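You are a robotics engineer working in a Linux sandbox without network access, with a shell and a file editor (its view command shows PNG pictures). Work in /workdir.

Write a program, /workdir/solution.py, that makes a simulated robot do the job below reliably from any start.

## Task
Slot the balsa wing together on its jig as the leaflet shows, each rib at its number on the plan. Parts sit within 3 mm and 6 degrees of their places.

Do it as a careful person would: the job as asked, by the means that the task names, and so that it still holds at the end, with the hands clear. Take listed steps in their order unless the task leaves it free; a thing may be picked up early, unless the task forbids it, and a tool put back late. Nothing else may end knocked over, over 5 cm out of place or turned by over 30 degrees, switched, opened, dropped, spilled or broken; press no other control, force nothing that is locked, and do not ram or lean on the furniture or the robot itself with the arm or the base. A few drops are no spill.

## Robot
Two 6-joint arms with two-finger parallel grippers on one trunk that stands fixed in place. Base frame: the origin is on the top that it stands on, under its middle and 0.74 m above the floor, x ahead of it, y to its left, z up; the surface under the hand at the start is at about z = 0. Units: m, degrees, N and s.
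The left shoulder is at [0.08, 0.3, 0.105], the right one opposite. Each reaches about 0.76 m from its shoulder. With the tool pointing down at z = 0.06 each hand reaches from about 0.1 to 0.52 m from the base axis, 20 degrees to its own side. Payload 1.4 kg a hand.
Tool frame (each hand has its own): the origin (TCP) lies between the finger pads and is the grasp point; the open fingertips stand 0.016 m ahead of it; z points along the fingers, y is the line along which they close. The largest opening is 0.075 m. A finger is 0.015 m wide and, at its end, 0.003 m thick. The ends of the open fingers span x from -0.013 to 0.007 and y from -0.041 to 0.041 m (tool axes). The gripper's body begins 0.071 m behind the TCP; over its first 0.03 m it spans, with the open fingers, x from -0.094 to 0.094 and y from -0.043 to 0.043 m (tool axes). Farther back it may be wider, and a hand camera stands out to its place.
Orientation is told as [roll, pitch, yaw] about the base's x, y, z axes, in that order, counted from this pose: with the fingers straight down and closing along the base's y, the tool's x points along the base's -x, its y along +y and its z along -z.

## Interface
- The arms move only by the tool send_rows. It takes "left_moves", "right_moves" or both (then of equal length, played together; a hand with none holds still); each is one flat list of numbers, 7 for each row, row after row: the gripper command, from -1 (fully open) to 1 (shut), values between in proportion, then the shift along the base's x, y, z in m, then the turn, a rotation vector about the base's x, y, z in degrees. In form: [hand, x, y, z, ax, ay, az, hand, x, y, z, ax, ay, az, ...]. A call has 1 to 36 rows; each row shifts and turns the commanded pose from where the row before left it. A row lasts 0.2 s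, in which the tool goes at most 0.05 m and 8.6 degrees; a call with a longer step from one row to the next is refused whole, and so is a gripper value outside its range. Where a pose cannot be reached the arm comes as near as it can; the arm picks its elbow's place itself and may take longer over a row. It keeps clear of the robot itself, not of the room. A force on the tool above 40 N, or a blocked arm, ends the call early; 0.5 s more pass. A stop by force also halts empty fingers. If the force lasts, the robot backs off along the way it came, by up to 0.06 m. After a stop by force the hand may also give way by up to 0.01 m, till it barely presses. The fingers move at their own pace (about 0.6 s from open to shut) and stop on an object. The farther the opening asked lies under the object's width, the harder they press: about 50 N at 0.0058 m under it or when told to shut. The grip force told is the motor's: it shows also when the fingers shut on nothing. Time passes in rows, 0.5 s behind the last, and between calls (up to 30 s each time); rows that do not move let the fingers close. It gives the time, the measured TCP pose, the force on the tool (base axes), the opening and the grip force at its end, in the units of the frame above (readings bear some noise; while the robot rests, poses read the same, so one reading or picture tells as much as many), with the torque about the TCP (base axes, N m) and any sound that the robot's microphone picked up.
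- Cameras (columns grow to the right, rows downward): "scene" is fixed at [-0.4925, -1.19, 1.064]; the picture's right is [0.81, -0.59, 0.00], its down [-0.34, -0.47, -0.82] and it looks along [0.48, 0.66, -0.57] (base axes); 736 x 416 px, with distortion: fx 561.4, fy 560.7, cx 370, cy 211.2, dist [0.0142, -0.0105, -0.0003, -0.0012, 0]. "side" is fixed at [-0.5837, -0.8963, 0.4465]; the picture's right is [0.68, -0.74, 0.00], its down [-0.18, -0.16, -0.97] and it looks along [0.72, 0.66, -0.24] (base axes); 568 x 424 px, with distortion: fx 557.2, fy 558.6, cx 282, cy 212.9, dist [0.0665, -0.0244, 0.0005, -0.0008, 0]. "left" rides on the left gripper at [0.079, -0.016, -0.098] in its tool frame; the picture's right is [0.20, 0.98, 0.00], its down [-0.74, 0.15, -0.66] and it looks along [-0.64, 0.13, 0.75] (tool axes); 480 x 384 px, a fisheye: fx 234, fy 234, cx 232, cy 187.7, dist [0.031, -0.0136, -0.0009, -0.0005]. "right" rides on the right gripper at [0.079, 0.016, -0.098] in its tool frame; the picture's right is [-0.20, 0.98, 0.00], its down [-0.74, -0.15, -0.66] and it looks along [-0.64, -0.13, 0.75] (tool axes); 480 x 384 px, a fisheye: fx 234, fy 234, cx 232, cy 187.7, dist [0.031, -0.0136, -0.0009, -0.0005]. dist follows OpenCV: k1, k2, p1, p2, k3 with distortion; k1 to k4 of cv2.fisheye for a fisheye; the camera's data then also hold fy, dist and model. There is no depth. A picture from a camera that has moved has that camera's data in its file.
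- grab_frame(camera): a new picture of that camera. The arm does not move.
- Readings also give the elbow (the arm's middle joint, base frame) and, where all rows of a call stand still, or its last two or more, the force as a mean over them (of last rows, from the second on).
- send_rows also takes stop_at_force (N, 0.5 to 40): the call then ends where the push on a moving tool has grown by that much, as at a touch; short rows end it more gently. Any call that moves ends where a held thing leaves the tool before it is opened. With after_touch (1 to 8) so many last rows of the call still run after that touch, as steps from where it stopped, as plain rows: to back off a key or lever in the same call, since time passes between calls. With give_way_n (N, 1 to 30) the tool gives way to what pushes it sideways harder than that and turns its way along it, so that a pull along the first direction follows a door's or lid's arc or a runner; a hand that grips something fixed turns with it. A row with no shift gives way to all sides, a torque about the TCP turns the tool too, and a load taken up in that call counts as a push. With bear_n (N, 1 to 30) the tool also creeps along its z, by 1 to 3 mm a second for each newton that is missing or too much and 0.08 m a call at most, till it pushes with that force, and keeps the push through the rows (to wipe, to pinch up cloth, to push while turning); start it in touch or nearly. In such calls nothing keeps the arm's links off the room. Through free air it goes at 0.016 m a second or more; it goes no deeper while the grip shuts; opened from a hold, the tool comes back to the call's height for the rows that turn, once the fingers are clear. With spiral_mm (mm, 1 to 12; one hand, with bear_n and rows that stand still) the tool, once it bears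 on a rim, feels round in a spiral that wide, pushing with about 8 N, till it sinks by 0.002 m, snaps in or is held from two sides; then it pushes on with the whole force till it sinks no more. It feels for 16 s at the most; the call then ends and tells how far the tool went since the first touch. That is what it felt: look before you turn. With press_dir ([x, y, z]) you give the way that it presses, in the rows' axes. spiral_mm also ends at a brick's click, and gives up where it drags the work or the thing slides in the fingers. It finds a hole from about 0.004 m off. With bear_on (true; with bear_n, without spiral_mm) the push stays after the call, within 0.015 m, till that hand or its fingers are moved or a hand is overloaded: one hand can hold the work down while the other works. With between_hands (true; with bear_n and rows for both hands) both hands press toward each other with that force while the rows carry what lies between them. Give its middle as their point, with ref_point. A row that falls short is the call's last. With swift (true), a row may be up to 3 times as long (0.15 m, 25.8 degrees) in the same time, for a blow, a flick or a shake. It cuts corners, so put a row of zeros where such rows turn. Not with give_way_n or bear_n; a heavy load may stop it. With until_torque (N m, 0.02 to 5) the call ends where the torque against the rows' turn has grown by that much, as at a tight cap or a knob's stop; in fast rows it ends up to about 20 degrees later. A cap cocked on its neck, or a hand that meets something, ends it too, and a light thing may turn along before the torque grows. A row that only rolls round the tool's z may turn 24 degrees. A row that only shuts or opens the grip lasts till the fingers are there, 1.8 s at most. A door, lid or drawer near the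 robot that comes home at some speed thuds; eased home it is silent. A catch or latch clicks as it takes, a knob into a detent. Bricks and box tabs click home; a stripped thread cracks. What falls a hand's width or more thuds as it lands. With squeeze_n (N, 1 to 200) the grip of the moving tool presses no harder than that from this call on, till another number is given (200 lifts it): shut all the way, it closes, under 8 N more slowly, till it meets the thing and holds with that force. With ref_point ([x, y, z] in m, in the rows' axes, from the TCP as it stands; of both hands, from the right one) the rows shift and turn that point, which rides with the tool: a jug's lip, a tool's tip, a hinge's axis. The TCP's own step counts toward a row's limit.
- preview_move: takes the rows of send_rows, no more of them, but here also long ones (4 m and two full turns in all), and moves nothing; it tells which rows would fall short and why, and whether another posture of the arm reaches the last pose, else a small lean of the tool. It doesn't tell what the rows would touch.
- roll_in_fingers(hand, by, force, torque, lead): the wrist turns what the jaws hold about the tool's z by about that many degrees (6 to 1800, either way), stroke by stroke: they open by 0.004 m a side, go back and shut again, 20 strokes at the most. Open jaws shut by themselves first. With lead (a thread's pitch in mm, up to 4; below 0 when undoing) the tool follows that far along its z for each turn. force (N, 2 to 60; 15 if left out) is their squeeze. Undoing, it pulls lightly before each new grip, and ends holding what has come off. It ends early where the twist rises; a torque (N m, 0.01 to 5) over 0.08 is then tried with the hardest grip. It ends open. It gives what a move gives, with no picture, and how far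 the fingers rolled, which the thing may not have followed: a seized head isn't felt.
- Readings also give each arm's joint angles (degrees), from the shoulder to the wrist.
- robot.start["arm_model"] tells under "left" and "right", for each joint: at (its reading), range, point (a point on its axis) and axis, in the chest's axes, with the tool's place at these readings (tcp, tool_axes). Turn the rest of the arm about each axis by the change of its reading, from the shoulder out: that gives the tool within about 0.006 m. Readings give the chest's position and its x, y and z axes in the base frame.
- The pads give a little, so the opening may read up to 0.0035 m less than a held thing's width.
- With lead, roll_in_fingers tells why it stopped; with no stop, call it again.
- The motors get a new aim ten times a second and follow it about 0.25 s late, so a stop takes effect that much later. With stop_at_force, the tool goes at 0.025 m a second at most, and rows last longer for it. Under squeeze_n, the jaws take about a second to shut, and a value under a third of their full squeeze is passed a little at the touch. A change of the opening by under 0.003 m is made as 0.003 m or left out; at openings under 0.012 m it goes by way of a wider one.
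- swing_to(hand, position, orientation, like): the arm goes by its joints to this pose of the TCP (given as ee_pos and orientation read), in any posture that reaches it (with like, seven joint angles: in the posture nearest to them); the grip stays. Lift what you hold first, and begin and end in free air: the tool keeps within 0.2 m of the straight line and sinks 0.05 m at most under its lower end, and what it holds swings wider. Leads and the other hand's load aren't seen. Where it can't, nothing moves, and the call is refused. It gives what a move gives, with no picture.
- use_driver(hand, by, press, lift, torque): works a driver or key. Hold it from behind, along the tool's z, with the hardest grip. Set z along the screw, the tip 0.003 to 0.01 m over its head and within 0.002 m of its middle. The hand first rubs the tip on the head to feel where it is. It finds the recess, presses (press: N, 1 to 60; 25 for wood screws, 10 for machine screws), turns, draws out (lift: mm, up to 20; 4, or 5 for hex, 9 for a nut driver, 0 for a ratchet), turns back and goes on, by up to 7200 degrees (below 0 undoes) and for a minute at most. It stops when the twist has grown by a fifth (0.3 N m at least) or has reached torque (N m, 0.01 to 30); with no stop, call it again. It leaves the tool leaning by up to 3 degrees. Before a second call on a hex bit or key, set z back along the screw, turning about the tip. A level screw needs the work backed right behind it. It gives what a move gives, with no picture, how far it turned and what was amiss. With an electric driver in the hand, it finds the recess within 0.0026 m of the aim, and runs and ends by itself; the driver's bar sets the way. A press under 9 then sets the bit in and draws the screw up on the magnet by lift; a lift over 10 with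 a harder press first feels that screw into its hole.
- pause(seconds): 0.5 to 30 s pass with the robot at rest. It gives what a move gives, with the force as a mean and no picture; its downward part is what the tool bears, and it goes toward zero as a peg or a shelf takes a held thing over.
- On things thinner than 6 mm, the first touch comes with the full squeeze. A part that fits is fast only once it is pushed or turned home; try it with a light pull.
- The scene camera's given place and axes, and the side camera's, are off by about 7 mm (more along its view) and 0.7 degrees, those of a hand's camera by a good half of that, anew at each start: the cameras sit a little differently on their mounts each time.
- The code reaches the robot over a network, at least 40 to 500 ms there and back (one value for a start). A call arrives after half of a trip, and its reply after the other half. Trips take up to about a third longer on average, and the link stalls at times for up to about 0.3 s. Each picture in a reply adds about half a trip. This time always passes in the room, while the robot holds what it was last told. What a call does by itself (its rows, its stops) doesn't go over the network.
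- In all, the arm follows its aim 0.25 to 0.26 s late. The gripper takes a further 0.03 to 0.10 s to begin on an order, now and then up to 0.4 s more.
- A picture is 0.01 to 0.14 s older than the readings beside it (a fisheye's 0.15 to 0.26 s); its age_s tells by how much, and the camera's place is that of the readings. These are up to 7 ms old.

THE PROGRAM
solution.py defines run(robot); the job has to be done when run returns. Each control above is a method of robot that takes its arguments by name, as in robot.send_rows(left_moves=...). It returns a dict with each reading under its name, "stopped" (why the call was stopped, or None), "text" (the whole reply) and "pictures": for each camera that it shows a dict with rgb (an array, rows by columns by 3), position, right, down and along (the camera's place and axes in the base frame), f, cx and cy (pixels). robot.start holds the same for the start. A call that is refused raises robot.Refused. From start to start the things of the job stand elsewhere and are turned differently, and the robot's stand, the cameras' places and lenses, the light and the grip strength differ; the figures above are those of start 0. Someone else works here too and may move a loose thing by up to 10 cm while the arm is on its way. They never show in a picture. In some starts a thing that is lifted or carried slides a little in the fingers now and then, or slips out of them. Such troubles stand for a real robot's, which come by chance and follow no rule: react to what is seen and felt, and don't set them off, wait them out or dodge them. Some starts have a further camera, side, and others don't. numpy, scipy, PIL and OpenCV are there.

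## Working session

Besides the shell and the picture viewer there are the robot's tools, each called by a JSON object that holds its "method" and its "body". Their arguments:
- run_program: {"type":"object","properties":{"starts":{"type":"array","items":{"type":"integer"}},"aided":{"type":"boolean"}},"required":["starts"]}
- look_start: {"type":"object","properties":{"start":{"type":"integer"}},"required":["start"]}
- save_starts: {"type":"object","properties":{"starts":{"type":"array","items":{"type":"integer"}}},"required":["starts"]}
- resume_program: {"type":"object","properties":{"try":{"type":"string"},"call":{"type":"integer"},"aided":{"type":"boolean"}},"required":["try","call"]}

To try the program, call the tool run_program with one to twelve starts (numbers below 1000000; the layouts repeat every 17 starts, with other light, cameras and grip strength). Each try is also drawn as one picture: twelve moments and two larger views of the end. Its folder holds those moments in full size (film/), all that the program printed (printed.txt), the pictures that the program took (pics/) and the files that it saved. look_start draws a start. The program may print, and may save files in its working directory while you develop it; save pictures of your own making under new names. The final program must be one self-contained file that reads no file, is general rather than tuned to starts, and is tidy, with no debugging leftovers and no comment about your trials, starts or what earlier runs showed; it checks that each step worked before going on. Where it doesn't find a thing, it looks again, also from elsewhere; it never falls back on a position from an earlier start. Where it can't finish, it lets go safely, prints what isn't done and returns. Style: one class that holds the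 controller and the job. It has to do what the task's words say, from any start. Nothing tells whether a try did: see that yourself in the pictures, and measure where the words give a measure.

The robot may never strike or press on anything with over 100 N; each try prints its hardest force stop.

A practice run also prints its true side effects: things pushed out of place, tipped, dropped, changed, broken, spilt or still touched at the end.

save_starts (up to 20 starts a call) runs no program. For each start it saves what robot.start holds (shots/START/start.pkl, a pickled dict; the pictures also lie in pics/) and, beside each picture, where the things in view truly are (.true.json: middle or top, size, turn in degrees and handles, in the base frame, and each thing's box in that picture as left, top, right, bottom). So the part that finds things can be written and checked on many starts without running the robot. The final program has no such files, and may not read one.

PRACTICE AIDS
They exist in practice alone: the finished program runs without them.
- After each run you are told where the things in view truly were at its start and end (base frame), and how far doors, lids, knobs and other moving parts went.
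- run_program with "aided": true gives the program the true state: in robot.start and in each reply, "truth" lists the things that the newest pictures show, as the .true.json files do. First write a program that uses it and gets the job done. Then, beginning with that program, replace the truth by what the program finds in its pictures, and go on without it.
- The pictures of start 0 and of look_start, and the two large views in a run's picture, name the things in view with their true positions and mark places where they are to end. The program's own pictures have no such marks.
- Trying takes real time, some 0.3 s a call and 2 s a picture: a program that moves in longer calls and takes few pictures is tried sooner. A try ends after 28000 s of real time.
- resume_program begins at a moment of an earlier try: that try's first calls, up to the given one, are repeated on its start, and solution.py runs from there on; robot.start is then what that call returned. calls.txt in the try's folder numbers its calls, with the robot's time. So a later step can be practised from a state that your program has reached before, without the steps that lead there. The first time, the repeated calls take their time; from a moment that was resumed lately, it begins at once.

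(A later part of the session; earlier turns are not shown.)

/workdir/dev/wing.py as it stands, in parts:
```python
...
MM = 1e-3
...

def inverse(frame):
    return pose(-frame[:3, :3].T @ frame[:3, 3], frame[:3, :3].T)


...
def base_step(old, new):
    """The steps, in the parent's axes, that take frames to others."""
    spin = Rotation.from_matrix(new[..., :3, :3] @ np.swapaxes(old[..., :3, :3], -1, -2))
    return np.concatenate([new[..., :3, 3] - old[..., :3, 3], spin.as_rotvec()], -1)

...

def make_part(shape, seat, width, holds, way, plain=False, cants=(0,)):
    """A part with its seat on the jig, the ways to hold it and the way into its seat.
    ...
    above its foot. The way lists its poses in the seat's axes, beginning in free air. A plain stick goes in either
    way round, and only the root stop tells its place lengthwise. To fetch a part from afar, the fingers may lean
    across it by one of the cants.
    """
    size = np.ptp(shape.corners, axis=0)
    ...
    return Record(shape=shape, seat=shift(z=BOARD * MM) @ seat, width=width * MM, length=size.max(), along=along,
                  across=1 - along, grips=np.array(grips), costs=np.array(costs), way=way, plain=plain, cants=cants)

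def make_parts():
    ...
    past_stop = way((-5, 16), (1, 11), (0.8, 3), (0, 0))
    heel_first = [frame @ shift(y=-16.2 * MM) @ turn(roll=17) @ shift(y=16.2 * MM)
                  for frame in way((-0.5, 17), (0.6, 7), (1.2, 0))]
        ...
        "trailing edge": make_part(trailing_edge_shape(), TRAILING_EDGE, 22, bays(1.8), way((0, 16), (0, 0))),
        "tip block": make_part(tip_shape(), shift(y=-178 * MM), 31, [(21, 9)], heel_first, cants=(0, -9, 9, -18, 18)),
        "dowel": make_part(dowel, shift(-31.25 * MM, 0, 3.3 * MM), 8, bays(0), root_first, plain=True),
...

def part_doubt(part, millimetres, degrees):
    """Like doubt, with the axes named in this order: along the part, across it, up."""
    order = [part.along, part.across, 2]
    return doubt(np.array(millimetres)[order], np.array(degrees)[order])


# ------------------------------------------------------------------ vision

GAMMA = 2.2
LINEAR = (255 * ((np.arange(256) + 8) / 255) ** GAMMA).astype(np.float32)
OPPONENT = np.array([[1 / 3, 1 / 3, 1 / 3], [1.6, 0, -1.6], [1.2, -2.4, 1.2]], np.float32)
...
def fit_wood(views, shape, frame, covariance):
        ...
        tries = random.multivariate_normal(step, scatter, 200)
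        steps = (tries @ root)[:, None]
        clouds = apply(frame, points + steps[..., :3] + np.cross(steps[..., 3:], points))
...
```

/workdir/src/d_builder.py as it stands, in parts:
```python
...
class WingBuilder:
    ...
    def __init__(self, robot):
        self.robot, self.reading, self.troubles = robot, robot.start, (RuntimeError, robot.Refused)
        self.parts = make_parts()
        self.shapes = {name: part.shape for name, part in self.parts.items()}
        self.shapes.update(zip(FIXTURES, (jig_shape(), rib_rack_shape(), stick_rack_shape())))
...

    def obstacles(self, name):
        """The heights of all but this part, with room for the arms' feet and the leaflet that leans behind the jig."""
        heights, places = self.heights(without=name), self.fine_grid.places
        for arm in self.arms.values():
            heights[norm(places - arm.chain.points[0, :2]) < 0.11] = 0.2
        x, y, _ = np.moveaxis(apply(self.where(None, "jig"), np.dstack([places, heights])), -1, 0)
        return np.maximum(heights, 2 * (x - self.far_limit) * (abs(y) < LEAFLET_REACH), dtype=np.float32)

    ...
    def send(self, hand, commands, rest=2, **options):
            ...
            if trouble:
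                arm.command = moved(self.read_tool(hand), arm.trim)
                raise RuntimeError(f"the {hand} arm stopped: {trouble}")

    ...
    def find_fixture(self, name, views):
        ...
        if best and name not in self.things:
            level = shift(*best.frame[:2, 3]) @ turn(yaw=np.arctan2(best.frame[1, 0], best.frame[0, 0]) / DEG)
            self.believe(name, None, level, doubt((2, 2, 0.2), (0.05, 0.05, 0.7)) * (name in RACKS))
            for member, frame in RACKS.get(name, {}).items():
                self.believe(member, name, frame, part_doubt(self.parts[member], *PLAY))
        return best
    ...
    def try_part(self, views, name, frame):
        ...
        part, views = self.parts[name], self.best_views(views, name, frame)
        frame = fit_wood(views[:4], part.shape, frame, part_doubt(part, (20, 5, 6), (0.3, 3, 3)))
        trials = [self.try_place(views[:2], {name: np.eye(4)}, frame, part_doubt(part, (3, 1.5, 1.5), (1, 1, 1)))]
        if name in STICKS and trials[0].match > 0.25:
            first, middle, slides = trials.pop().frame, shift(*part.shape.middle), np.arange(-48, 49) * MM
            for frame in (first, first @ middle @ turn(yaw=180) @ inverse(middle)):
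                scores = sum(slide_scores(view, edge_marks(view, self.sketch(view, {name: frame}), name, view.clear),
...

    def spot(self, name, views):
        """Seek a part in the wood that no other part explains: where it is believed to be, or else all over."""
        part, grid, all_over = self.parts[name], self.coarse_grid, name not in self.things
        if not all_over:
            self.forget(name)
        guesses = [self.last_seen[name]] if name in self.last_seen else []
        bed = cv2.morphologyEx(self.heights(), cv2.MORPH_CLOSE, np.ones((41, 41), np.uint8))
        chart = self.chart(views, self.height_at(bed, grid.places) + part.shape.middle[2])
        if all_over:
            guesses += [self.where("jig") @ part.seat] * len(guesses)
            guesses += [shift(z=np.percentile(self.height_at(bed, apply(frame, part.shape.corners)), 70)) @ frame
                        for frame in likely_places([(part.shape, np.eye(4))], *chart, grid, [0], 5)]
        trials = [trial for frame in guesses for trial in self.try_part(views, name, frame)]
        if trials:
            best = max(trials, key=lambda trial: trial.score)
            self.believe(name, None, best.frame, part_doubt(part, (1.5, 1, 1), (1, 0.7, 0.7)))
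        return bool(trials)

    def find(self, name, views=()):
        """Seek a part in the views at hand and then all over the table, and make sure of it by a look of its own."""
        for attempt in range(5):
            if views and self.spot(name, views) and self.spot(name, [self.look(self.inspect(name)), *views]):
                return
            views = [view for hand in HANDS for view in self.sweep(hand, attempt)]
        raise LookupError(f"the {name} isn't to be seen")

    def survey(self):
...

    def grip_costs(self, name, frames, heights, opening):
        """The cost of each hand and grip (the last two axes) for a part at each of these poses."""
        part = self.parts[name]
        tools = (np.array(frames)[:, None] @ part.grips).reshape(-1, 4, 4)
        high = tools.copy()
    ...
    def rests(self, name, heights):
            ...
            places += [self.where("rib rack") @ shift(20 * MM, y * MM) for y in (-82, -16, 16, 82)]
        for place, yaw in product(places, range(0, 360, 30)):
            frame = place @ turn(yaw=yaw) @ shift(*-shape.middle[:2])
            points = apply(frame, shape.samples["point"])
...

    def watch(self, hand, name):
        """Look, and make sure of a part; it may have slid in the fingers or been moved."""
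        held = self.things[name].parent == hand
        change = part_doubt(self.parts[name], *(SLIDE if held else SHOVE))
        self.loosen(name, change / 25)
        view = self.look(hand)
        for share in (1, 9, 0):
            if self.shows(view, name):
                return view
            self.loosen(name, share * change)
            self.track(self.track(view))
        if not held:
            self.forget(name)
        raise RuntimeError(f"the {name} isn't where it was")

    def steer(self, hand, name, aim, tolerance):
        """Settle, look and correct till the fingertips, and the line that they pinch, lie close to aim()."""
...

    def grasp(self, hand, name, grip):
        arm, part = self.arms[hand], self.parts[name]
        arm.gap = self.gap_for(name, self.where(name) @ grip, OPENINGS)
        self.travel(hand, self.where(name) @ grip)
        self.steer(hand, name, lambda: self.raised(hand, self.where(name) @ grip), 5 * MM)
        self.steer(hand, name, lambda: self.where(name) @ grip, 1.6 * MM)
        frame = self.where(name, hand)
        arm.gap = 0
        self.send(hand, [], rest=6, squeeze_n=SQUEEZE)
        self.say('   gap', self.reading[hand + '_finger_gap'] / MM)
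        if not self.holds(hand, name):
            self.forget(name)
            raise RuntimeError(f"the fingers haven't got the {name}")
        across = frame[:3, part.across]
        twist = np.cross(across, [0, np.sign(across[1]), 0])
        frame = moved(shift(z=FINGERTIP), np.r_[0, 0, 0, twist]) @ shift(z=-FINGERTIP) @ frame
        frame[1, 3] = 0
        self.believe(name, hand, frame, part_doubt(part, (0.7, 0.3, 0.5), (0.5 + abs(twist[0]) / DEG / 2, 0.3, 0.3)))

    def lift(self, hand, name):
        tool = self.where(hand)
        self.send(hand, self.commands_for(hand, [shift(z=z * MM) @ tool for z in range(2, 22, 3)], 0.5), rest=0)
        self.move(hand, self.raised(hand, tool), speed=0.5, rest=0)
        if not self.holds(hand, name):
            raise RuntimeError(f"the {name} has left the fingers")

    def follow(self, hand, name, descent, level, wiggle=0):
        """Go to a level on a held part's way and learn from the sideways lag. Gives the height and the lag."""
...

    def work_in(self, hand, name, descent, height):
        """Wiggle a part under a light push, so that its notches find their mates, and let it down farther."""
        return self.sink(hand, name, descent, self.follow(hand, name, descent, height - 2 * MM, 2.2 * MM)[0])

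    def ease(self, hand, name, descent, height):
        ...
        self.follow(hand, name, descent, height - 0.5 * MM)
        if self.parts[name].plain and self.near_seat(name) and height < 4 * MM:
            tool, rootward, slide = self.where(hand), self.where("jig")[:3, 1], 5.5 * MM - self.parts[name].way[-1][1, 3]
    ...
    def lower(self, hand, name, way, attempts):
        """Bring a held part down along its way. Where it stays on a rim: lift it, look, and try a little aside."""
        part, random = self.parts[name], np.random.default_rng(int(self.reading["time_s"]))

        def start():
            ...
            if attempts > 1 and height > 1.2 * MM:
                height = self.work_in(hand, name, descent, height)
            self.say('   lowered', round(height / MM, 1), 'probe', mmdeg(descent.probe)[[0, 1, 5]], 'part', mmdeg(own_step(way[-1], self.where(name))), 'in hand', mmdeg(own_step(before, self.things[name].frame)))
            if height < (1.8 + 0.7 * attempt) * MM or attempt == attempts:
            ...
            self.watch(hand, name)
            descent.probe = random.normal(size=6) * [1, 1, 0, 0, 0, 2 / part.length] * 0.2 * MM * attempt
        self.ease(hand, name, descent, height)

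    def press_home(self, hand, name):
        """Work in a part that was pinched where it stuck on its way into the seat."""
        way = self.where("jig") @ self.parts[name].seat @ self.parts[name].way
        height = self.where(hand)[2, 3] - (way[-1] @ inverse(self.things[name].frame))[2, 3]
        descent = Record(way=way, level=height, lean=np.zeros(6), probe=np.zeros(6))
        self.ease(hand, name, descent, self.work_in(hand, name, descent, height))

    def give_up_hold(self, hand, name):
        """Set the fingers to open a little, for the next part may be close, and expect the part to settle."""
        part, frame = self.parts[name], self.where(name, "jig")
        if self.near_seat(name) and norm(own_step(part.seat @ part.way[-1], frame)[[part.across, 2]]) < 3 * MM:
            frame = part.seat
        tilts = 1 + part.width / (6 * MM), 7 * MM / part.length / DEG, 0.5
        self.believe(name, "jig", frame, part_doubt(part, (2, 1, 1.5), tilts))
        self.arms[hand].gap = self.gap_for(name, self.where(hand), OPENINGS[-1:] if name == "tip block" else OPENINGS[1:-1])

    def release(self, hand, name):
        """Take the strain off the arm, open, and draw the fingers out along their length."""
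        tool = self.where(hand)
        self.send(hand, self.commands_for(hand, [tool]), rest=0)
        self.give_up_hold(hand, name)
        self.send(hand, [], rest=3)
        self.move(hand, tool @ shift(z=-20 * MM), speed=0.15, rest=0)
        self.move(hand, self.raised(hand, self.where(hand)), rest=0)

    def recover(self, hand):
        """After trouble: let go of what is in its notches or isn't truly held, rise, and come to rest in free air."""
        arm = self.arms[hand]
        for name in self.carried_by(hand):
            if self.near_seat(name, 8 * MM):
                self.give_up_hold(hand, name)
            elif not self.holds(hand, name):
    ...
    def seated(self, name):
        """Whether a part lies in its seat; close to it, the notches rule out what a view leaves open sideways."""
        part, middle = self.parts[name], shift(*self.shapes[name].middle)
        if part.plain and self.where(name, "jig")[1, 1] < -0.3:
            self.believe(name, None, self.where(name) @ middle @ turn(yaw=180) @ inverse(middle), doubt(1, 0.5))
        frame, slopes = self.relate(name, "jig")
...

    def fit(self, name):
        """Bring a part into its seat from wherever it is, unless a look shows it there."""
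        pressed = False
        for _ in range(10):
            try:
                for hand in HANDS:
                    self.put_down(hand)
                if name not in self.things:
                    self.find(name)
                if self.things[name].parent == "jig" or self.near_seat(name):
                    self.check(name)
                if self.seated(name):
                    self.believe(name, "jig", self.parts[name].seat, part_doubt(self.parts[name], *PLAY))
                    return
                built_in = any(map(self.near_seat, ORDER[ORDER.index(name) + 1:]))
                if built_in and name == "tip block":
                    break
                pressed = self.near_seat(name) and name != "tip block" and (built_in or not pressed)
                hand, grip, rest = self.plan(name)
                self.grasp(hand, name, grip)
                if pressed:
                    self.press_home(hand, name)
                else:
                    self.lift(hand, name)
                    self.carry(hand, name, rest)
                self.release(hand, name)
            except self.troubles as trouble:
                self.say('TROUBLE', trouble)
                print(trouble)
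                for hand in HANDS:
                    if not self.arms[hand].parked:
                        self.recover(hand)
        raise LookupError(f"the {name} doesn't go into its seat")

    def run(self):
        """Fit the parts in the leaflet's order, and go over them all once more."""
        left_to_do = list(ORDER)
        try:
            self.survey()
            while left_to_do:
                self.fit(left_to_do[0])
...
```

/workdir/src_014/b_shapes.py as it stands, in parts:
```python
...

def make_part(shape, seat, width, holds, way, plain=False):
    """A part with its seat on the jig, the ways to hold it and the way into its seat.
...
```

```bash
cd /workdir && python - <<'E'
import sys; sys.path.insert(0,'tools')
from ed import *
defn(B,'part_doubt','''
def part_doubt(part, millimetres, degrees):
    """Like doubt, about a part's middle, with the axes named in this order: along the part, across it, up."""
    order, middle = [part.along, part.across, 2], adjoint(shift(*part.shape.middle))
    return middle @ doubt(np.array(millimetres)[order], np.array(degrees)[order]) @ middle.T


def about_middle(shape, change):
    return shift(*shape.middle) @ change @ shift(*-shape.middle)
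''')
sub(B,'plain=False, cants=(0,)):','plain=False):')
sub(B,'''lengthwise. To fetch a part from afar, the fingers may lean
    across it by one of the cants.
''','''lengthwise.
''')
sub(B,', plain=plain, cants=cants)',', plain=plain)')
sub(B,'heel_first, cants=(0, -9, 9, -18, 18)),','heel_first),')
sub(B,'heel_first = [frame @ shift(y=-16.2 * MM) @','heel_first = [frame @ shift(0.5 * MM, -16.2 * MM) @')
defn(D,'obstacles','''
    def obstacles(self, name):
        """The heights of all but this part, and of the room left for the leaflet that leans back behind the jig."""
        heights = self.heights(without=name)
        x, y, _ = np.moveaxis(apply(self.where(None, "jig"), np.dstack([self.fine_grid.places, heights])), -1, 0)
        return np.maximum(heights, 2 * (x - self.far_limit) * (abs(y) < LEAFLET_REACH), dtype=np.float32)
''')
sub(D,'''        for place, yaw in product(places, range(0, 360, 30)):
''','''        feet = np.array([arm.chain.points[0, :2] for arm in self.arms.values()])
        for place, yaw in product([place for place in places if norm(feet - place[:2, 3]).min() > 0.17], range(0, 360, 30)):
''')
defn(D,'shows','''
    def shows(self, view, name, leeway=0):
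        """Whether a view bears out that a part is where it is believed to be, and not elsewhere within the leeway."""
        drawing = self.sketch(view)
        marks, bare = edge_marks(view, drawing, name, view.clear), bare_spots(view, drawing, name)
        if not marks:
            return False
        fit, rival = (fit_edges(view, marks, drawing.placed[name][1], doubt(0.4, 0.1) + more) for more in (0, leeway))
        self.say('   shows', name, round(fit.match * 100), round(rival.match * 100), round(fit.size), bare.sum(), len(bare))
        return (fit.match > max(0.22, 0.7 * rival.match) and fit.size > 8
                and bare.sum() * self.parts[name].length < 16 * MM * len(bare))
''')
defn(D,'watch','''
    def watch(self, hand, name):
        """Look, and make sure of a part; it may have slid in the fingers or been moved."""
        part, held = self.parts[name], self.things[name].parent == hand
        change = part_doubt(part, *(SLIDE if held else SHOVE)) + part_doubt(part, (0, 0, 0), (part.width / (12 * MM), 0, 0))
        self.loosen(name, change / 25)
        view = self.look(hand)
        for share in (1, 9, 0):
            if self.shows(view, name, min(share, 1) * change):
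                return view
            self.loosen(name, share * change)
            self.track(self.track(view))
        if not held:
            self.forget(name)
        raise RuntimeError(f"the {name} isn't where it was")
''')
sub(D,'''            first, middle, slides = trials.pop().frame, shift(*part.shape.middle), np.arange(-48, 49) * MM
            for frame in (first, first @ middle @ turn(yaw=180) @ inverse(middle)):''','''            first, slides = trials.pop().frame, np.arange(-48, 49) * MM
            for frame in (first, first @ about_middle(part.shape, turn(yaw=180))):''')
sub(D,'''        part, middle = self.parts[name], shift(*self.shapes[name].middle)
        if part.plain''','''        part = self.parts[name]
        if part.plain''')
sub(D,'self.where(name) @ middle @ turn(yaw=180) @ inverse(middle), doubt(1, 0.5))','self.where(name) @ about_middle(part.shape, turn(yaw=180)), doubt(1, 0.5))')
sub(D,'''                arm.command = moved(self.read_tool(hand), arm.trim)
                raise''','''                arm.command, arm.trim = self.read_tool(hand), np.zeros(6)
                raise''')
sub(D,'''                arm.command = moved(self.read_tool(hand), arm.trim)
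                return''','''                arm.command, arm.trim = self.read_tool(hand), np.zeros(6)
                return''')
E
./mk; cat > tools/t22.py <<'E'
# replay watch() on logged looks
import sys,re,io; sys.path[:0]=['/workdir/dev','/workdir/tools']
from debug import *
run,step=int(sys.argv[1]),int(sys.argv[2])
for a in sys.argv[3:]:
    st,*only=a.split(':'); R=Replay(run,st); seen=set(); items=[]
    for l in open(R.E[0]['dir']+'/dbg.txt'):
        m=re.match(r'\[(\d+)\]\s+shows (\D+?\d?) [\d.]+ \d',l)
        if m and int(m[1]) not in seen and int(m[1])>60: seen.add(int(m[1])); items.append((int(m[1]),m[2]))
    b=Dbg(R); ratios=[]
    for n,name in ([i for i in items if str(i[0]) in only] if only else items[::step]):
        if n-1 not in R.snaps or name not in ORDER: continue
        restore(b,R.snaps[n-1]); R.n=n-1; b.out=io.StringIO()
        if name not in b.things: continue
        f0=b.things[name].frame
        try: b.watch(R.calls[n]['args']['camera'],name)
        except RuntimeError as e: b.out.write('shows FAIL 0 0 0 0 0\n')
        L=[l.split()[-5:-3] for l in b.out.getvalue().splitlines() if 'shows' in l]
        ratios.append(int(L[0][0])/max(1,int(L[0][1])))
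        if len(L)>1 or only: print(st,n,name,L,name in b.things and (b.things[name].parent,mmdeg(own_step(f0,b.things[name].frame)).round(1)))
    print(st,len(ratios),np.percentile(ratios,[0,5,20,50]))
E
python tools/t22.py 15 1 23:636:646:660 19:627 31:658; (python tools/t22.py 15 4 17 19 20 21 22 > /tmp/a.txt & python tools/t22.py 15 4 23 27 31 32 33 > /tmp/b.txt; wait; cat /tmp/a.txt /tmp/b.txt)
```

```text
23 636 tip block [['24', '41'], ['50', '53']] ('right', array([-0. ,  0.4,  1.5,  0.8,  2.3, -0.5]))
23 646 tip block [['23', '40'], ['53', '57']] ('right', array([-0.1,  0.4,  2.3,  0.9,  2.4, -0.6]))
23 660 tip block [['9', '15'], ['9', '15'], ['10', '10'], ['0', '0']] False
23 3 [0.57 0.58 0.58 0.59]
19 627 tip block [['21', '26'], ['21', '25'], ['21', '21'], ['0', '0']] ('right', array([0., 0., 0., 0., 0., 0.]))
19 1 [0.81 0.81 0.81 0.81]
31 658 tip block [['14', '29'], ['13', '29'], ['13', '13'], ['0', '0']] False
31 1 [0.48 0.48 0.48 0.48]
17 10 [0.88 0.93 0.98 1.  ]
19 633 tip block [['15', '22'], ['15', '23'], ['15', '15'], ['0', '0']] ('right', array([0., 0., 0., 0., 0., 0.]))
19 10 [0.68 0.8  0.98 1.  ]
20 11 [0.96 0.96 0.97 1.  ]
21 9 [0.97 0.98 1.   1.  ]
22 10 [0.86 0.91 0.98 1.  ]
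23 636 tip block [['24', '41'], ['50', '53']] ('right', array([-0. ,  0.4,  1.5,  0.8,  2.3, -0.5]))
23 9 [0.59 0.75 0.99 1.  ]
27 10 [0.94 0.95 0.97 0.98]
31 13 [0.97 0.97 0.99 1.  ]
32 9 [0.96 0.96 0.96 0.99]
33 4 [1. 1. 1. 1.]
```

```bash
cd /workdir && python - <<'E'
import sys; sys.path.insert(0,'tools')
from ed import *
sub('tools/t22.py',r"(\D+?\d?) [\d.]+ \d",r"(rib \d|\D+) \d")
sub(D,'0.7 * rival.match','0.75 * rival.match')
defn(D,'grip_costs','''
    def grip_costs(self, name, frames, heights, openings):
        """The cost of each hand and grip (the last two axes) for a part at each of these poses."""
        part = self.parts[name]
        tools = (np.array(frames)[:, None] @ part.grips).reshape(-1, 4, 4)
        high = tools.copy()
        high[:, 2, 3] += np.repeat([HEADROOM - apply(frame, part.shape.corners)[:, 2].min() for frame in frames],
                                   len(part.grips))
        clashes = np.mean([self.clashes(tools, part.width + opening, heights) for opening in openings], 0)
        costs = np.array([self.effort(hand, tools) + self.effort(hand, high) + clashes for hand in HANDS])
        return np.swapaxes(costs.reshape(2, len(frames), -1), 0, 1) + part.costs / 2
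''')
defn(D,'plan','''
    def plan(self, name, failures):
        """A hand and a grip for a part, and where to set it down if no grip takes it to its seat in one go.

        A wide part that is to be set down first may be fetched with the fingers leaning across it, or by its rim.
        """
        part, heights = self.parts[name], self.obstacles(name)
        fetches = np.array(list(product((0, -9, 9, -18, 18), (0, 3))) if part.width > 25 * MM else [(0, 0)])
        offsets = np.array([shift(z=rise * MM) @ about_middle(part.shape, turn(roll=lean)) for lean, rise in fetches])
        here = self.grip_costs(name, self.where(name) @ offsets, cv2.dilate(heights, None, iterations=2), OPENINGS)
        here += (abs(fetches) @ [0.15, 0.4])[:, None, None] + failures * self.random.random(here.shape)
        there = self.grip_costs(name, [self.where("jig") @ part.seat @ part.way[-1]], heights, [-2 * MM])[0]
        costs, rest = here[:1] + there, None
        rests = self.rests(name, heights) if costs.min() > DETOUR else []
        if rests:
            between, onward = self.grip_costs(name, rests, heights, OPENINGS[:1]), there
            for _ in range(2):
                by_rest = between + (between + onward).min((1, 2), keepdims=True) + DETOUR
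                onward = np.minimum(there, by_rest.min(0) + DETOUR)
            totals = (here.min(0) + by_rest).min((1, 2))
            if totals.min() < costs.min():
                costs, rest = here + between[totals.argmin()], rests[totals.argmin()]
        if costs.min() > 40:
            raise LookupError(f"no grip reaches the {name}")
        fetch, hand, grip = np.unravel_index(costs.argmin(), costs.shape)
        self.say('plan', name, HANDS[hand], 'grip', grip, 'fetch', fetches[fetch], round(costs.min(), 1), 'direct', round((here[0] + there).min(), 1), None if rest is None else (rest[:3, 3] * 1e3, round(np.arctan2(rest[1, 0], rest[0, 0]) / DEG)))
        return HANDS[hand], offsets[fetch] @ part.grips[grip], rest
''')
sub(D,'''        self.parts = make_parts()
''','''        self.parts, self.random = make_parts(), np.random.default_rng(0)
''')
sub(D,'''        part, random = self.parts[name], np.random.default_rng(int(self.reading["time_s"]))
''','''        part = self.parts[name]
''')
sub(D,'descent.probe = random.normal','descent.probe = self.random.normal')
defn(D,'grasp','''
    def grasp(self, hand, name, grip):
        """Steer the fingers round a part, with a halt just above it where room is scarce, and shut them gently."""
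        arm, part = self.arms[hand], self.parts[name]

        def aim(height=0):
            return shift(z=height) @ self.where(name) @ grip

        arm.gap = self.gap_for(name, aim(), OPENINGS)
        self.travel(hand, aim())
        self.steer(hand, name, lambda: self.raised(hand, aim()), 5 * MM)
        if arm.gap < part.width + OPENINGS[0]:
            self.steer(hand, name, lambda: aim(13 * MM), 1.6 * MM)
        self.steer(hand, name, aim, 1.6 * MM)
        frame = self.where(name, hand)
        for arm.gap in (part.width + 1.5 * MM, 0):
            self.send(hand, [], rest=4, squeeze_n=SQUEEZE)
        self.say('   gap', self.reading[hand + '_finger_gap'] / MM)
        if not self.holds(hand, name):
            self.forget(name)
            raise RuntimeError(f"the fingers haven't got the {name}")
        across = frame[:3, part.across]
        twist = np.cross(across, [0, np.sign(across[1]), 0]) * [0.5 if part.width > 25 * MM else 1, 1, 1]
        frame = moved(shift(z=FINGERTIP), np.r_[0, 0, 0, twist]) @ shift(z=-FINGERTIP) @ frame
        frame[1, 3] = -frame[1, 2] * part.shape.middle[2]
        self.believe(name, hand, frame, part_doubt(part, (0.7, 0.3, 0.5), (0.5 + abs(twist[0]) / DEG / 2, 0.3, 0.3)))
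''')
sub(D,'''    def work_in(self, hand, name, descent, height):''','''    def work_in(self, hand, name, descent, height, wiggle):''')
sub(D,'height - 2 * MM, 2.2 * MM)[0])','height - 2 * MM, wiggle)[0])')
sub(D,'''                height = self.work_in(hand, name, descent, height)
''','''                height = self.work_in(hand, name, descent, height, min(1.6 + 0.6 * attempt, 3.4) * MM)
''')
defn(D,'press_home','''
    def press_home(self, hand, name):
        """Work a part that stuck on its way into the seat straight down."""
        seat = self.where("jig") @ self.parts[name].seat
        way = [shift(z=20 * MM) @ seat, seat]
        step = base_step(seat @ inverse(self.things[name].frame), self.where(hand))
        descent = Record(way=way, level=step[2], lean=np.zeros(6), probe=step * [1, 1, 0, 0, 0, 1])
        height = self.sink(hand, name, descent, step[2])
        descent.probe = np.zeros(6)
        for wiggle in (2.2 * MM, 3.4 * MM):
            height = self.work_in(hand, name, descent, height, wiggle) if height > 1.2 * MM else height
        self.ease(hand, name, descent, height)

    def touch(self, name):
        """Bring shut fingers down to a part's top, so that it will go along with them. Gives the hand."""
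        part = self.parts[name]
        grips = shift(z=2 * part.shape.middle[2] - apply(part.grips[0], [0, 0, FINGERTIP])[2]) @ part.grips
        costs = [self.effort(hand, self.where("jig") @ part.seat @ grips) + part.costs for hand in HANDS]
        hand, grip = np.unravel_index(np.argmin(costs), np.shape(costs))
        hand, grip = HANDS[hand], grips[grip]

        def aim(height):
            frame, top = self.where(name), shift(*part.shape.middle * [1, 1, 2])
            return shift(z=height) @ levelled(frame @ top) @ inverse(top) @ grip

        self.arms[hand].gap = 3 * MM
        self.travel(hand, aim(0))
        self.steer(hand, name, lambda: aim(8 * MM), 1.6 * MM)
        self.believe(name, hand, inverse(grip), doubt(1, 1))
        return hand
''')
sub(A,'''def inverse(frame):''','''def levelled(frame):
    return shift(*frame[:3, 3]) @ turn(yaw=np.arctan2(frame[1, 0], frame[0, 0]) / DEG)


def inverse(frame):''')
sub(D,'''            level = shift(*best.frame[:2, 3]) @ turn(yaw=np.arctan2(best.frame[1, 0], best.frame[0, 0]) / DEG)
''','''            level = shift(z=-best.frame[2, 3]) @ levelled(best.frame)
''')
sub(D,"apply(part.grips[0], [0, 0, FINGERTIP])[2]","apply(part.grips[0], [-3 * MM, 0, FINGERTIP])[2]")
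defn(D,'fit','''
    def fit(self, name):
        """Bring a part into its seat from wherever it is, unless a look shows it there.

        One that has stuck on its way in is pressed home, and if that doesn't help, taken out and put in anew.
        """
        part, pressed, failures = self.parts[name], False, 0
        for _ in range(12):
            try:
                for hand in HANDS:
                    self.put_down(hand)
                if name not in self.things:
                    self.find(name)
                if self.things[name].parent == "jig" or self.near_seat(name):
                    self.check(name)
                if self.seated(name):
                    self.believe(name, "jig", part.seat, part_doubt(part, *PLAY))
                    return
                built_in = any(map(self.near_seat, ORDER[ORDER.index(name) + 1:]))
                hemmed_in = name == "tip block" and self.where(name, "jig")[2, 1] < 0.15
                pressed = self.near_seat(name) and (built_in or hemmed_in or not pressed)
                if pressed and name == "tip block":
                    hand = self.touch(name)
                else:
                    hand, grip, rest = self.plan(name, failures)
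                    self.grasp(hand, name, grip)
                if pressed:
                    self.press_home(hand, name)
                else:
                    self.lift(hand, name)
                    self.carry(hand, name, rest)
                self.release(hand, name)
            except self.troubles as trouble:
                self.say('TROUBLE', trouble)
                print(trouble)
                failures += 1
                for hand in HANDS:
                    if not self.arms[hand].parked:
                        self.recover(hand)
        raise LookupError(f"the {name} doesn't go into its seat")
''')
defn(D,'near_seat','''
    def near_seat(self, name, limit=12 * MM):
        """Whether both ends of a part's middle line lie this close to their places in the seat."""
        part = self.parts[name]
        ends = part.shape.middle + np.outer([-0.5, 0.5], np.eye(3)[part.along] * part.length)
        return name in self.things and norm(apply(self.where(name, "jig") - part.seat, ends)).max() < limit + part.width / 4
''')
sub(D,'''            guesses += [self.where("jig") @ part.seat] * len(guesses)
''','''            guesses += [self.where("jig") @ part.seat @ stage for stage in (np.eye(4), part.way[-2]) if guesses]
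''')
sub(D,'''part_doubt(part, (3, 1.5, 1.5), (1, 1, 1)))]''','''part_doubt(part, (3, 1.5, 1.5), (1 + part.width / (8 * MM), 0.3 / part.length, 1)))]''')
E
./mk; grep -n "slide = \|5.5 \* MM" src/d_builder.py
cat > tools/t23.py <<'E'
import sys,re,io; sys.path[:0]=['/workdir/dev','/workdir/tools']
from debug import *
# canted grasp in start 19
R=Replay(15,'19'); b,h,_=at(0,0,621,R); name='tip block'; b.watch(h,name); part=b.parts[name]; frame=b.where(name,h)
across = frame[:3, part.across]
twist = np.cross(across, [0, np.sign(across[1]), 0]) * [0.5, 1, 1]
frame = moved(shift(z=FINGERTIP), np.r_[0, 0, 0, twist]) @ shift(z=-FINGERTIP) @ frame
frame[1, 3] = -frame[1, 2] * part.shape.middle[2]
b,h,_=at(0,0,627,R); b.believe(name, h, frame, part_doubt(part, (0.7, 0.3, 0.5), (0.5 + abs(twist[0]) / DEG / 2, 0.3, 0.3))); b.loosen(name, part_doubt(part, (3, 0, 0.3), (0, 0.3, 0)))
try: b.watch(h,name)
except RuntimeError as e: print(e)
print(twist/DEG,mmdeg(own_step(frame,b.things[name].frame)),b.vs_truth(name),R.truth['wing tip block']['tilt'],np.degrees(np.arccos(b.where(name)[2,2])))
# search in start 23
R=Replay(15,'23'); N=[n for n in range(662,683) if R.calls[n]['kind']=='grab_frame']; views=[]
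for n in N:
    b,h,_=at(0,0,n,R); b.out=io.StringIO(); views.append(b.look(h))
b.out=None; print(b.spot(name,views),b.vs_truth(name),R.truth['wing tip block'])
E
python tools/t23.py | cut -c1-250
```

```text
678:            tool, rootward, slide = self.where(hand), self.where("jig")[:3, 1], 5.5 * MM - self.parts[name].way[-1][1, 3]
[621]   look r ri:26/99! rira:35/82! tibl:60/125
[621]    shows tip block 59 59 128 0 7875
[627]   look r ji:68/216 rira:24/20! masp:57/77 resp:58/80 tred:60/93 ri5:58/13 ri6:48/32 ri7:45/78 ri8:52/81 ri9:39/75 tibl:39/99
[627]    shows tip block 43 45 103 0 7226
[-8.94  0.   -0.66] [ 0.5  -0.46  0.43 -3.61 -0.15 -0.57] [-3.84 26.44 -0.39] 13 12.53545341775228/workdir/dev/wing.py:685: RuntimeWarning: invalid value encountered in sqrt
  points, root = random.permutation(shape.samples["point"])[:200], np.sqrt(covariance)
/workdir/dev/wing.py:432: RuntimeWarning: invalid value encountered in cast
  cells = ((pixels + 0.5) * scale).astype(int)
/workdir/dev/wing.py:509: RuntimeWarning: invalid value encountered in cast
  fine = np.take(LINEAR[(colours * 200).astype(int)], drawing.labels, 0)
Traceback (most recent call last):
  File "/workdir/tools/t23.py", line 17, in <module>
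    b.out=None; print(b.spot(name,views),b.vs_truth(name),R.truth['wing tip block'])
                      ~~~~~~^^^^^^^^^^^^
  File "/workdir/dev/wing.py", line 1232, in spot
    trials = [trial for frame in guesses for trial in self.try_part(views, name, frame)]
                                                      ~~~~~~~~~~~~~^^^^^^^^^^^^^^^^^^^^
  File "/workdir/dev/wing.py", line 1204, in try_part
    trials = [self.try_place(views[:2], {name: np.eye(4)}, frame, part_doubt(part, (3, 1.5, 1.5), (1 + part.width / (8 * MM), 0.3 / part.length, 1)))]
              ~~~~~~~~~~~~~~^^^^^^^^^^^^^^^^^^^^^^^^^^^^^^^^^^^^^^^^^^^^^^^^^^^^^^^^^^^^^^^^^^^^^^^^^^^^^^^^^^^^^^^^^^^^^^^^^^^^^^^^^^^^^^^^^^^^^^^^^
  File "/workdir/dev/wing.py", line 955, in try_place
    drawing = self.sketch(view, {name: frame @ own for name, own in members.items()})
  File "/workdir/dev/wing.py", line 899, in sketch
    drawing = draw(view, placed, base[:3, 2])
  File "/workdir/dev/wing.py", line 509, in draw
    fine = np.take(LINEAR[(colours * 200).astype(int)], drawing.labels, 0)
                   ~~~~~~^^^^^^^^^^^^^^^^^^^^^^^^^^^^^
IndexError: index -9223372036854775808 is out of bounds for axis 0 with size 256
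```

```bash
cd /workdir && python - <<'E'
import sys; sys.path.insert(0,'tools')
from ed import *
sub(C,'[:200], np.sqrt(covariance)','[:200], np.linalg.cholesky(covariance)')
sub(C,'steps = (tries @ root)[:, None]','steps = (tries @ root.T)[:, None]')
E
./mk; python tools/t23.py | cut -c1-250 | tail -n +6
```

```text
[682]    cand tip block -92.9 [258. -92.  18.] -2 0.15 202 367 5919
[682]    cand tip block -62.2 [261. -92.  10.] -5 0.12 174 200 6836
[682]    cand tip block -93.0 [258. -92.  17.] -2 0.15 201 367 5913
[682]    cand tip block -116.3 [248. -96.  13.] -1 0.14 203 467 7322
[682]    cand tip block -119.0 [313. -94.  13.] 179 0.07 189 427 7196
[682]    cand tip block -119.8 [313. -94.  13.] 179 0.07 193 430 7233
[682]    cand tip block -63.4 [261. -93.  10.] -5 0.12 172 205 6884
[682]    cand tip block -116.2 [248. -96.  14.] -1 0.14 201 466 7339
False None {'name': 'wing tip block', 'centre': [0.29, -0.092, 0.028], 'size': [0.031, 0.123, 0.016], 'yaw': -89.0, 'tilt': 45, 'foot_top_z': [0.01, 0.047]}
```

```bash
cd /workdir && cat tools/ev.py | head -40; python tools/ev.py 15 2>&1 | cut -c1-200 | head -40
```

```text
# moves of things that no hand holds, and stops
import sys,re; sys.path[:0]=['/workdir/dev','/workdir/tools']
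from debug import *
run=int(sys.argv[1]); INV={v:k for k,v in TRUE.items()}
for d in sorted(glob.glob(f'/workdir/runs/{run:03d}_start*')):
    st=d.split('start')[1]; last={}; held=set(); out=[]
    for e in entries(run,st):
        if e['kind']=='snap':
            for k,t in e['d']['things'].items():
                if t.parent in HANDS and k in TRUE: last.pop(TRUE[k],None); held={TRUE[k]}
            continue
        r=e['r']
        if r.get('stopped'): out.append(f"[{e['n']}] STOP {r['stopped'][:90]}")
        if e['kind']=='send_rows' and all(r[h+'_finger_force']<5 for h in HANDS) and held:
            last.pop(held.pop(),None)
        if e['kind']!='grab_frame': continue
        for t in r.get('truth') or []:
            n=t['name']
            if n in last and n not in held and (norm(np.subtract(t['centre'],last[n][1]['centre']))>.0035 or abs(t['tilt']-last[n][1]['tilt'])>8 and 'dowel' not in n):
                out.append(f"[{last[n][0]}-{e['n']}] {INV.get(n,n)} {last[n][1]['centre']} -> {t['centre']} yaw {t['yaw']} tilt {t['tilt']}")
            last[n]=e['n'],t
    print(st,*out[:8],sep='\n   ')
17
18
19
   [582-587] tip block [0.6, -0.244, 0.008] -> [0.617, -0.293, 0.008] yaw 168.0 tilt 0
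   [615-618] tip block [0.617, -0.293, 0.008] -> [0.625, -0.293, 0.008] yaw 168.0 tilt 0
20
21
22
   [338-350] rib 4 [0.297, 0.03, 0.028] -> [0.298, 0.03, 0.024] yaw -90.0 tilt 0
23
25
27
   [554] STOP stopped in row 14 (right hand): the held thing left the tool; the commanded pose is now th
   [550-565] tip block [0.598, -0.3, 0.008] -> [0.295, -0.203, 0.026] yaw -86.0 tilt 19
31
   [655-658] tip block [0.295, -0.091, 0.027] -> [0.296, -0.089, 0.02] yaw -90.0 tilt 0
32
   [452] STOP stopped in row 1 (right hand): the force on the tool passed its limit at 40 N (the reading
33
   [30-232] wing leaflet [0.593, 0.082, 0.133] -> [0.584, -0.098, 0.133] yaw -69.0 tilt 0
   [397] STOP stopped in row 1 (right hand): the force on the tool passed its limit at 40 N (the reading
   [630-633] tip block [0.426, -0.058, 0.008] -> [0.429, -0.057, 0.017] yaw -180.0 tilt 42
   [633-640] tip block [0.429, -0.057, 0.017] -> [0.424, -0.057, 0.014] yaw -180.0 tilt 23
```

```bash
cd /workdir && for r in 11 12 13 14; do python tools/ev.py $r 2>&1 | python -c "
import sys,re,numpy as np
for l in sys.stdin:
    if l[0]!=' ': st=l.strip(); continue
    m=re.findall(r'\[(-?[\d.]+), (-?[\d.]+), ([\d.]+)\]',l)
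    if (len(m)==2 and np.linalg.norm(np.diff(np.array(m,float),axis=0))>.012 and 'leaflet' not in l) or 'left the' in l: print($r,st,l.strip()[:150])
"; done; python - <<'E'
import glob,re,numpy as np
for d in sorted(glob.glob('/workdir/runs/01[1-5]_*')):
    try: L=open(d+'/dbg.txt').read().splitlines()
    except: continue
    for l in L:
        if '] plan' in l: p=l.split('plan')[1][:14]
        m=re.search(r'held \[(.*?)\]',l)
        if m:
            s=np.array(m[1].split(),float)
            if abs(s[:3]).max()>1.6 or abs(s[3:]).max()>1.8: print(d[14:],p,l[:90])
E
```

```text
11 0 [709-713] tip block [0.452, -0.018, 0.008] -> [0.486, -0.078, 0.008] yaw 7.0 tilt 0
11 12 [54-59] tip block [0.459, -0.022, 0.008] -> [0.424, -0.061, 0.008] yaw 1.0 tilt 0
11 12 [83-88] tip block [0.424, -0.061, 0.008] -> [0.423, -0.095, 0.008] yaw 0.0 tilt 0
11 12 [90-92] rear spar [0.271, 0.019, 0.113] -> [0.327, 0.107, 0.086] yaw 6.0 tilt 19
11 12 [92-94] rear spar [0.327, 0.107, 0.086] -> [0.313, 0.245, 0.106] yaw 6.0 tilt 19
11 12 [94-96] rear spar [0.313, 0.245, 0.106] -> [0.331, 0.352, 0.105] yaw 84.0 tilt 18
11 12 [96-99] rear spar [0.331, 0.352, 0.105] -> [0.281, 0.387, 0.112] yaw 109.0 tilt 19
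11 12 [105-108] rear spar [0.28, 0.387, 0.112] -> [0.278, 0.064, 0.109] yaw 102.0 tilt 19
12 11 [215-230] rear spar [0.314, -0.014, 0.022] -> [0.302, -0.014, 0.02] yaw -95.0 tilt 53
12 11 [240-250] rear spar [0.301, -0.014, 0.02] -> [0.302, -0.012, 0.04] yaw -95.0 tilt 49
12 11 [250-261] rear spar [0.302, -0.012, 0.04] -> [0.299, -0.014, 0.018] yaw -96.0 tilt 90
12 11 [276-288] rear spar [0.299, -0.014, 0.018] -> [0.284, -0.012, 0.027] yaw -102.0 tilt 80
14 10 [950-955] rib 1 [0.305, 0.15, 0.024] -> [0.304, 0.126, 0.159] yaw -90.0 tilt 16
14 10 [950-955] rib 2 [0.302, 0.11, 0.024] -> [0.302, 0.088, 0.148] yaw -91.0 tilt 16
14 10 [950-955] rib 3 [0.3, 0.07, 0.024] -> [0.299, 0.049, 0.137] yaw -91.0 tilt 16
011_start0  main spar rig [65]    held [-0.1  -0.03 -1.9  -0.04  0.15  0.09]
011_start7  main spar lef [360]    held [-0.06  1.05  3.52  4.53  0.15  0.  ]
012_start0  trailing edge [137]    held [ 0.05  0.1  -1.42 -2.18  0.07  0.12]
012_start0  rib 1 right g [167]    held [-2.23 -0.   -0.07  1.13  0.07 -0.07]
012_start0  rib 1 right g [213]    held [ 0.49  0.1  -0.54  0.51 -1.83  0.05]
012_start11  rib 1 left gr [209]    held [ 2.47  0.19 -3.11  0.19 -6.53  0.04]
012_start11  rib 1 left gr [304]    held [ 0.8   0.27 -0.69  0.84 -2.66 -0.04]
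012_start11  rib 1 left gr [393]    held [ 1.27  0.37 -1.5   0.65 -4.15  0.03]
012_start13  rear spar lef [95]    held [ 0.06 -1.79  0.4   0.18 -0.14 -0.11]
014_start1  tip block rig [515]    held [ 1.3   0.6   1.61 -0.19 -0.22 -0.59]
014_start1  tip block rig [542]    held [-2.46  0.45 -0.36 -0.6   0.33 -0.6 ]
014_start10  tip block rig [539]    held [-2.04  0.77  0.5   0.11  0.63 -0.26]
014_start12  tip block rig [458]    held [ 2.62  0.94  2.84  0.4  -0.45 -1.14]
014_start16  tip block lef [575]    held [ 0.35  0.39 -0.15 -0.26  2.22  0.29]
014_start2  tip block rig [559]    held [ 0.32 -1.37 -1.41 -9.37 -1.22 -0.07]
014_start2  tip block lef [596]    held [  4.93   0.5   -1.82  -0.36 -19.08  -0.47]
014_start5  trailing edge [203]    held [ 0.09 -0.04 -1.25 -1.95 -0.03  0.25]
014_start7  trailing edge [148]    held [ 0.17 -1.76  1.12 -0.6  -0.37 -0.04]
015_start17  tip block rig [513]    held [ 0.81  0.45  1.94  0.07 -0.07 -0.32]
015_start33  trailing edge [127]    held [ 0.01  1.26 -2.52 -1.88  0.19  0.06]
```

```bash
cd /workdir && python - <<'E'
import sys; sys.path.insert(0,'tools')
from ed import *
defn(D,'spot','''
    def spot(self, name, views):
        """Seek a part in the wood that no other part explains: where it is believed to be, or else all over.

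        One that was lost and isn't found upright may lean on something.
        """
        part, grid, all_over = self.parts[name], self.coarse_grid, name not in self.things
        if not all_over:
            self.forget(name)
        guesses = [self.last_seen[name]] if name in self.last_seen else []
        rolls = (0, 22, 45, 68, 90) if all_over and guesses else (0,)
        bed = cv2.morphologyEx(self.heights(), cv2.MORPH_CLOSE, np.ones((41, 41), np.uint8))
        chart = self.chart(views, self.height_at(bed, grid.places) + part.shape.middle[2])
        if all_over:
            guesses += [self.where("jig") @ part.seat] * len(guesses)
            guesses += [shift(z=np.percentile(self.height_at(bed, apply(frame, part.shape.corners)), 70)) @ frame
                        for frame in likely_places([(part.shape, np.eye(4))], *chart, grid, [0], 5)]
        for roll in rolls:
            trials = [trial for frame, angle in product(guesses, {roll, -roll})
                      for trial in self.try_part(views, name, frame @ about_middle(part.shape, spin(part.along, angle)))]
            if trials:
                best = max(trials, key=lambda trial: trial.score)
                self.believe(name, None, best.frame, part_doubt(part, (1.5, 1, 1), (1, 0.7, 0.7)))
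                return True
        return False
''')
sub(A,'''def levelled(frame):''','''def spin(axis, angle):
    return turn(*np.eye(3)[axis] * angle)


def levelled(frame):''')
sub(A,'''    spin = Rotation.from_matrix(new''','''    change = Rotation.from_matrix(new''')
sub(A,'spin.as_rotvec()','change.as_rotvec()')
sub(D,'part_doubt(part, (20, 5, 6), (0.3, 3, 3))','part_doubt(part, (20, 5, 6), (0.3, 1 / part.length, 1 / part.length))')
E
./mk; cat > tools/t24.py <<'E'
import sys,re,io; sys.path[:0]=['/workdir/dev','/workdir/tools']
from debug import *
for a in sys.argv[1:]:
    run,st,n0,n1,name=a.split(':')
    R=Replay(int(run),st); N=[n for n in range(int(n0),int(n1)+1) if R.calls[n]['kind']=='grab_frame']; views=[]
    for n in N:
        b,h,_=at(0,0,n,R); b.out=io.StringIO(); views.append(b.look(h))
    b.out=io.StringIO(); t=time.process_time(); ok=b.spot(name,views); T=R.truth[TRUE[name]]
    L=sorted((l for l in b.out.getvalue().splitlines() if 'slide' not in l),key=lambda l:-float(l.split(name)[1].split()[0]))
    print(a,ok,b.vs_truth(name),ok and Rotation.from_matrix(b.where(name)[:3,:3]).as_euler('xyz',True),T['yaw'],T['tilt'],round(time.process_time()-t),*L[:4],sep='\n   ')
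E
python tools/t24.py "15:23:662:682:tip block" "15:23:683:700:tip block" "15:27:559:580:tip block" > /tmp/a.txt & python tools/t24.py "15:33:636:656:tip block" "15:33:657:674:tip block" "15:23:701:718:tip block" >/tmp/b.txt; wait; cat /tmp/a.txt /tmp/b.txt | tr -s ' \n' ' ' | sed 's/ 15:/\n15:/g'
```

```text
15:23:662:682:tip block True [-8.41 -7.51 1.56] [44.64 2.38 0.92] -89.0 45 16 [682] cand tip block 47.6 [257. -94. 25.] 1 0.51 182 1 5092 [682] cand tip block -41.4 [322. -90. 14.] -178 0.09 154 83 4831 [682] cand tip block -44.6 [325. -92. 13.] -178 0.11 152 117 4744 [682] cand tip block -62.8 [261. -92. 10.] -5 0.12 174 203 6859
15:23:683:700:tip block True [-7.88 -8.2 0.52] [44.89 1.89 1.41] -89.0 45 14 [700] cand tip block 56.9 [258. -95. 24.] 1 0.52 210 1 8638 [700] cand tip block 45.8 [258. -95. 24.] 1 0.48 205 2 8768 [700] cand tip block -31.6 [259. -97. 20.] 0 0.16 218 63 8261 [700] cand tip block -32.2 [259. -94. 19.] 0 0.26 160 170 5771
15:27:559:580:tip block True [ 2.73 -12.33 0.39] [-19.22 1. 3.82] -86.0 19 6 [580] cand tip block 72.9 [ 274. -219. 19.] 4 0.63 190 1 5221 [580] cand tip block 71.7 [ 274. -219. 19.] 4 0.63 189 1 5212 [580] cand tip block 53.3 [ 273. -219. 19.] 4 0.55 197 25 5317 [580] cand tip block -21.0 [ 286. -217. 21.] 24 0.11 144 5 4748
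15:33:636:656:tip block True [11.6 27.31 -1.08] [-23.35 -0.33 -84.69] -180.0 23 13 [655] cand tip block 35.1 [431. -6. 5.] -85 0.58 108 1 2649 [655] cand tip block 34.9 [431. -6. 5.] -84 0.58 108 1 2649 [655] cand tip block 31.8 [430. -5. 7.] -85 0.58 96 1 2487 [655] cand tip block 18.1 [437. -3. -1.] -91 0.45 92 1 2249
15:33:657:674:tip block True [11.06 28.3 -0.41] [-23.37 -0.69 -85.46] -180.0 23 14 [673] cand tip block 28.8 [431. -5. 6.] -85 0.5 116 1 2808 [673] cand tip block 26.8 [431. -4. 5.] -86 0.48 115 1 2793 [673] cand tip block 24.2 [433. -3. 4.] -88 0.46 117 1 2783 [673] cand tip block 2.2 [433. 0. 2.] -85 0.39 89 53 2055
15:23:701:718:tip block True [-7.83 -8.15 0.87] [44.63 1.82 1.18] -89.0 45 15 [718] cand tip block 38.8 [258. -95. 24.] 1 0.53 140 1 3870 [718] cand tip block -14.1 [258. -98. 18.] 2 0.21 187 30 5777 [718] cand tip block -14.3 [258. -97. 18.] 2 0.21 188 33 5784 [718] cand tip block -16.8 [321. -95. 16.] -179 0.11 112 8 3661 
```

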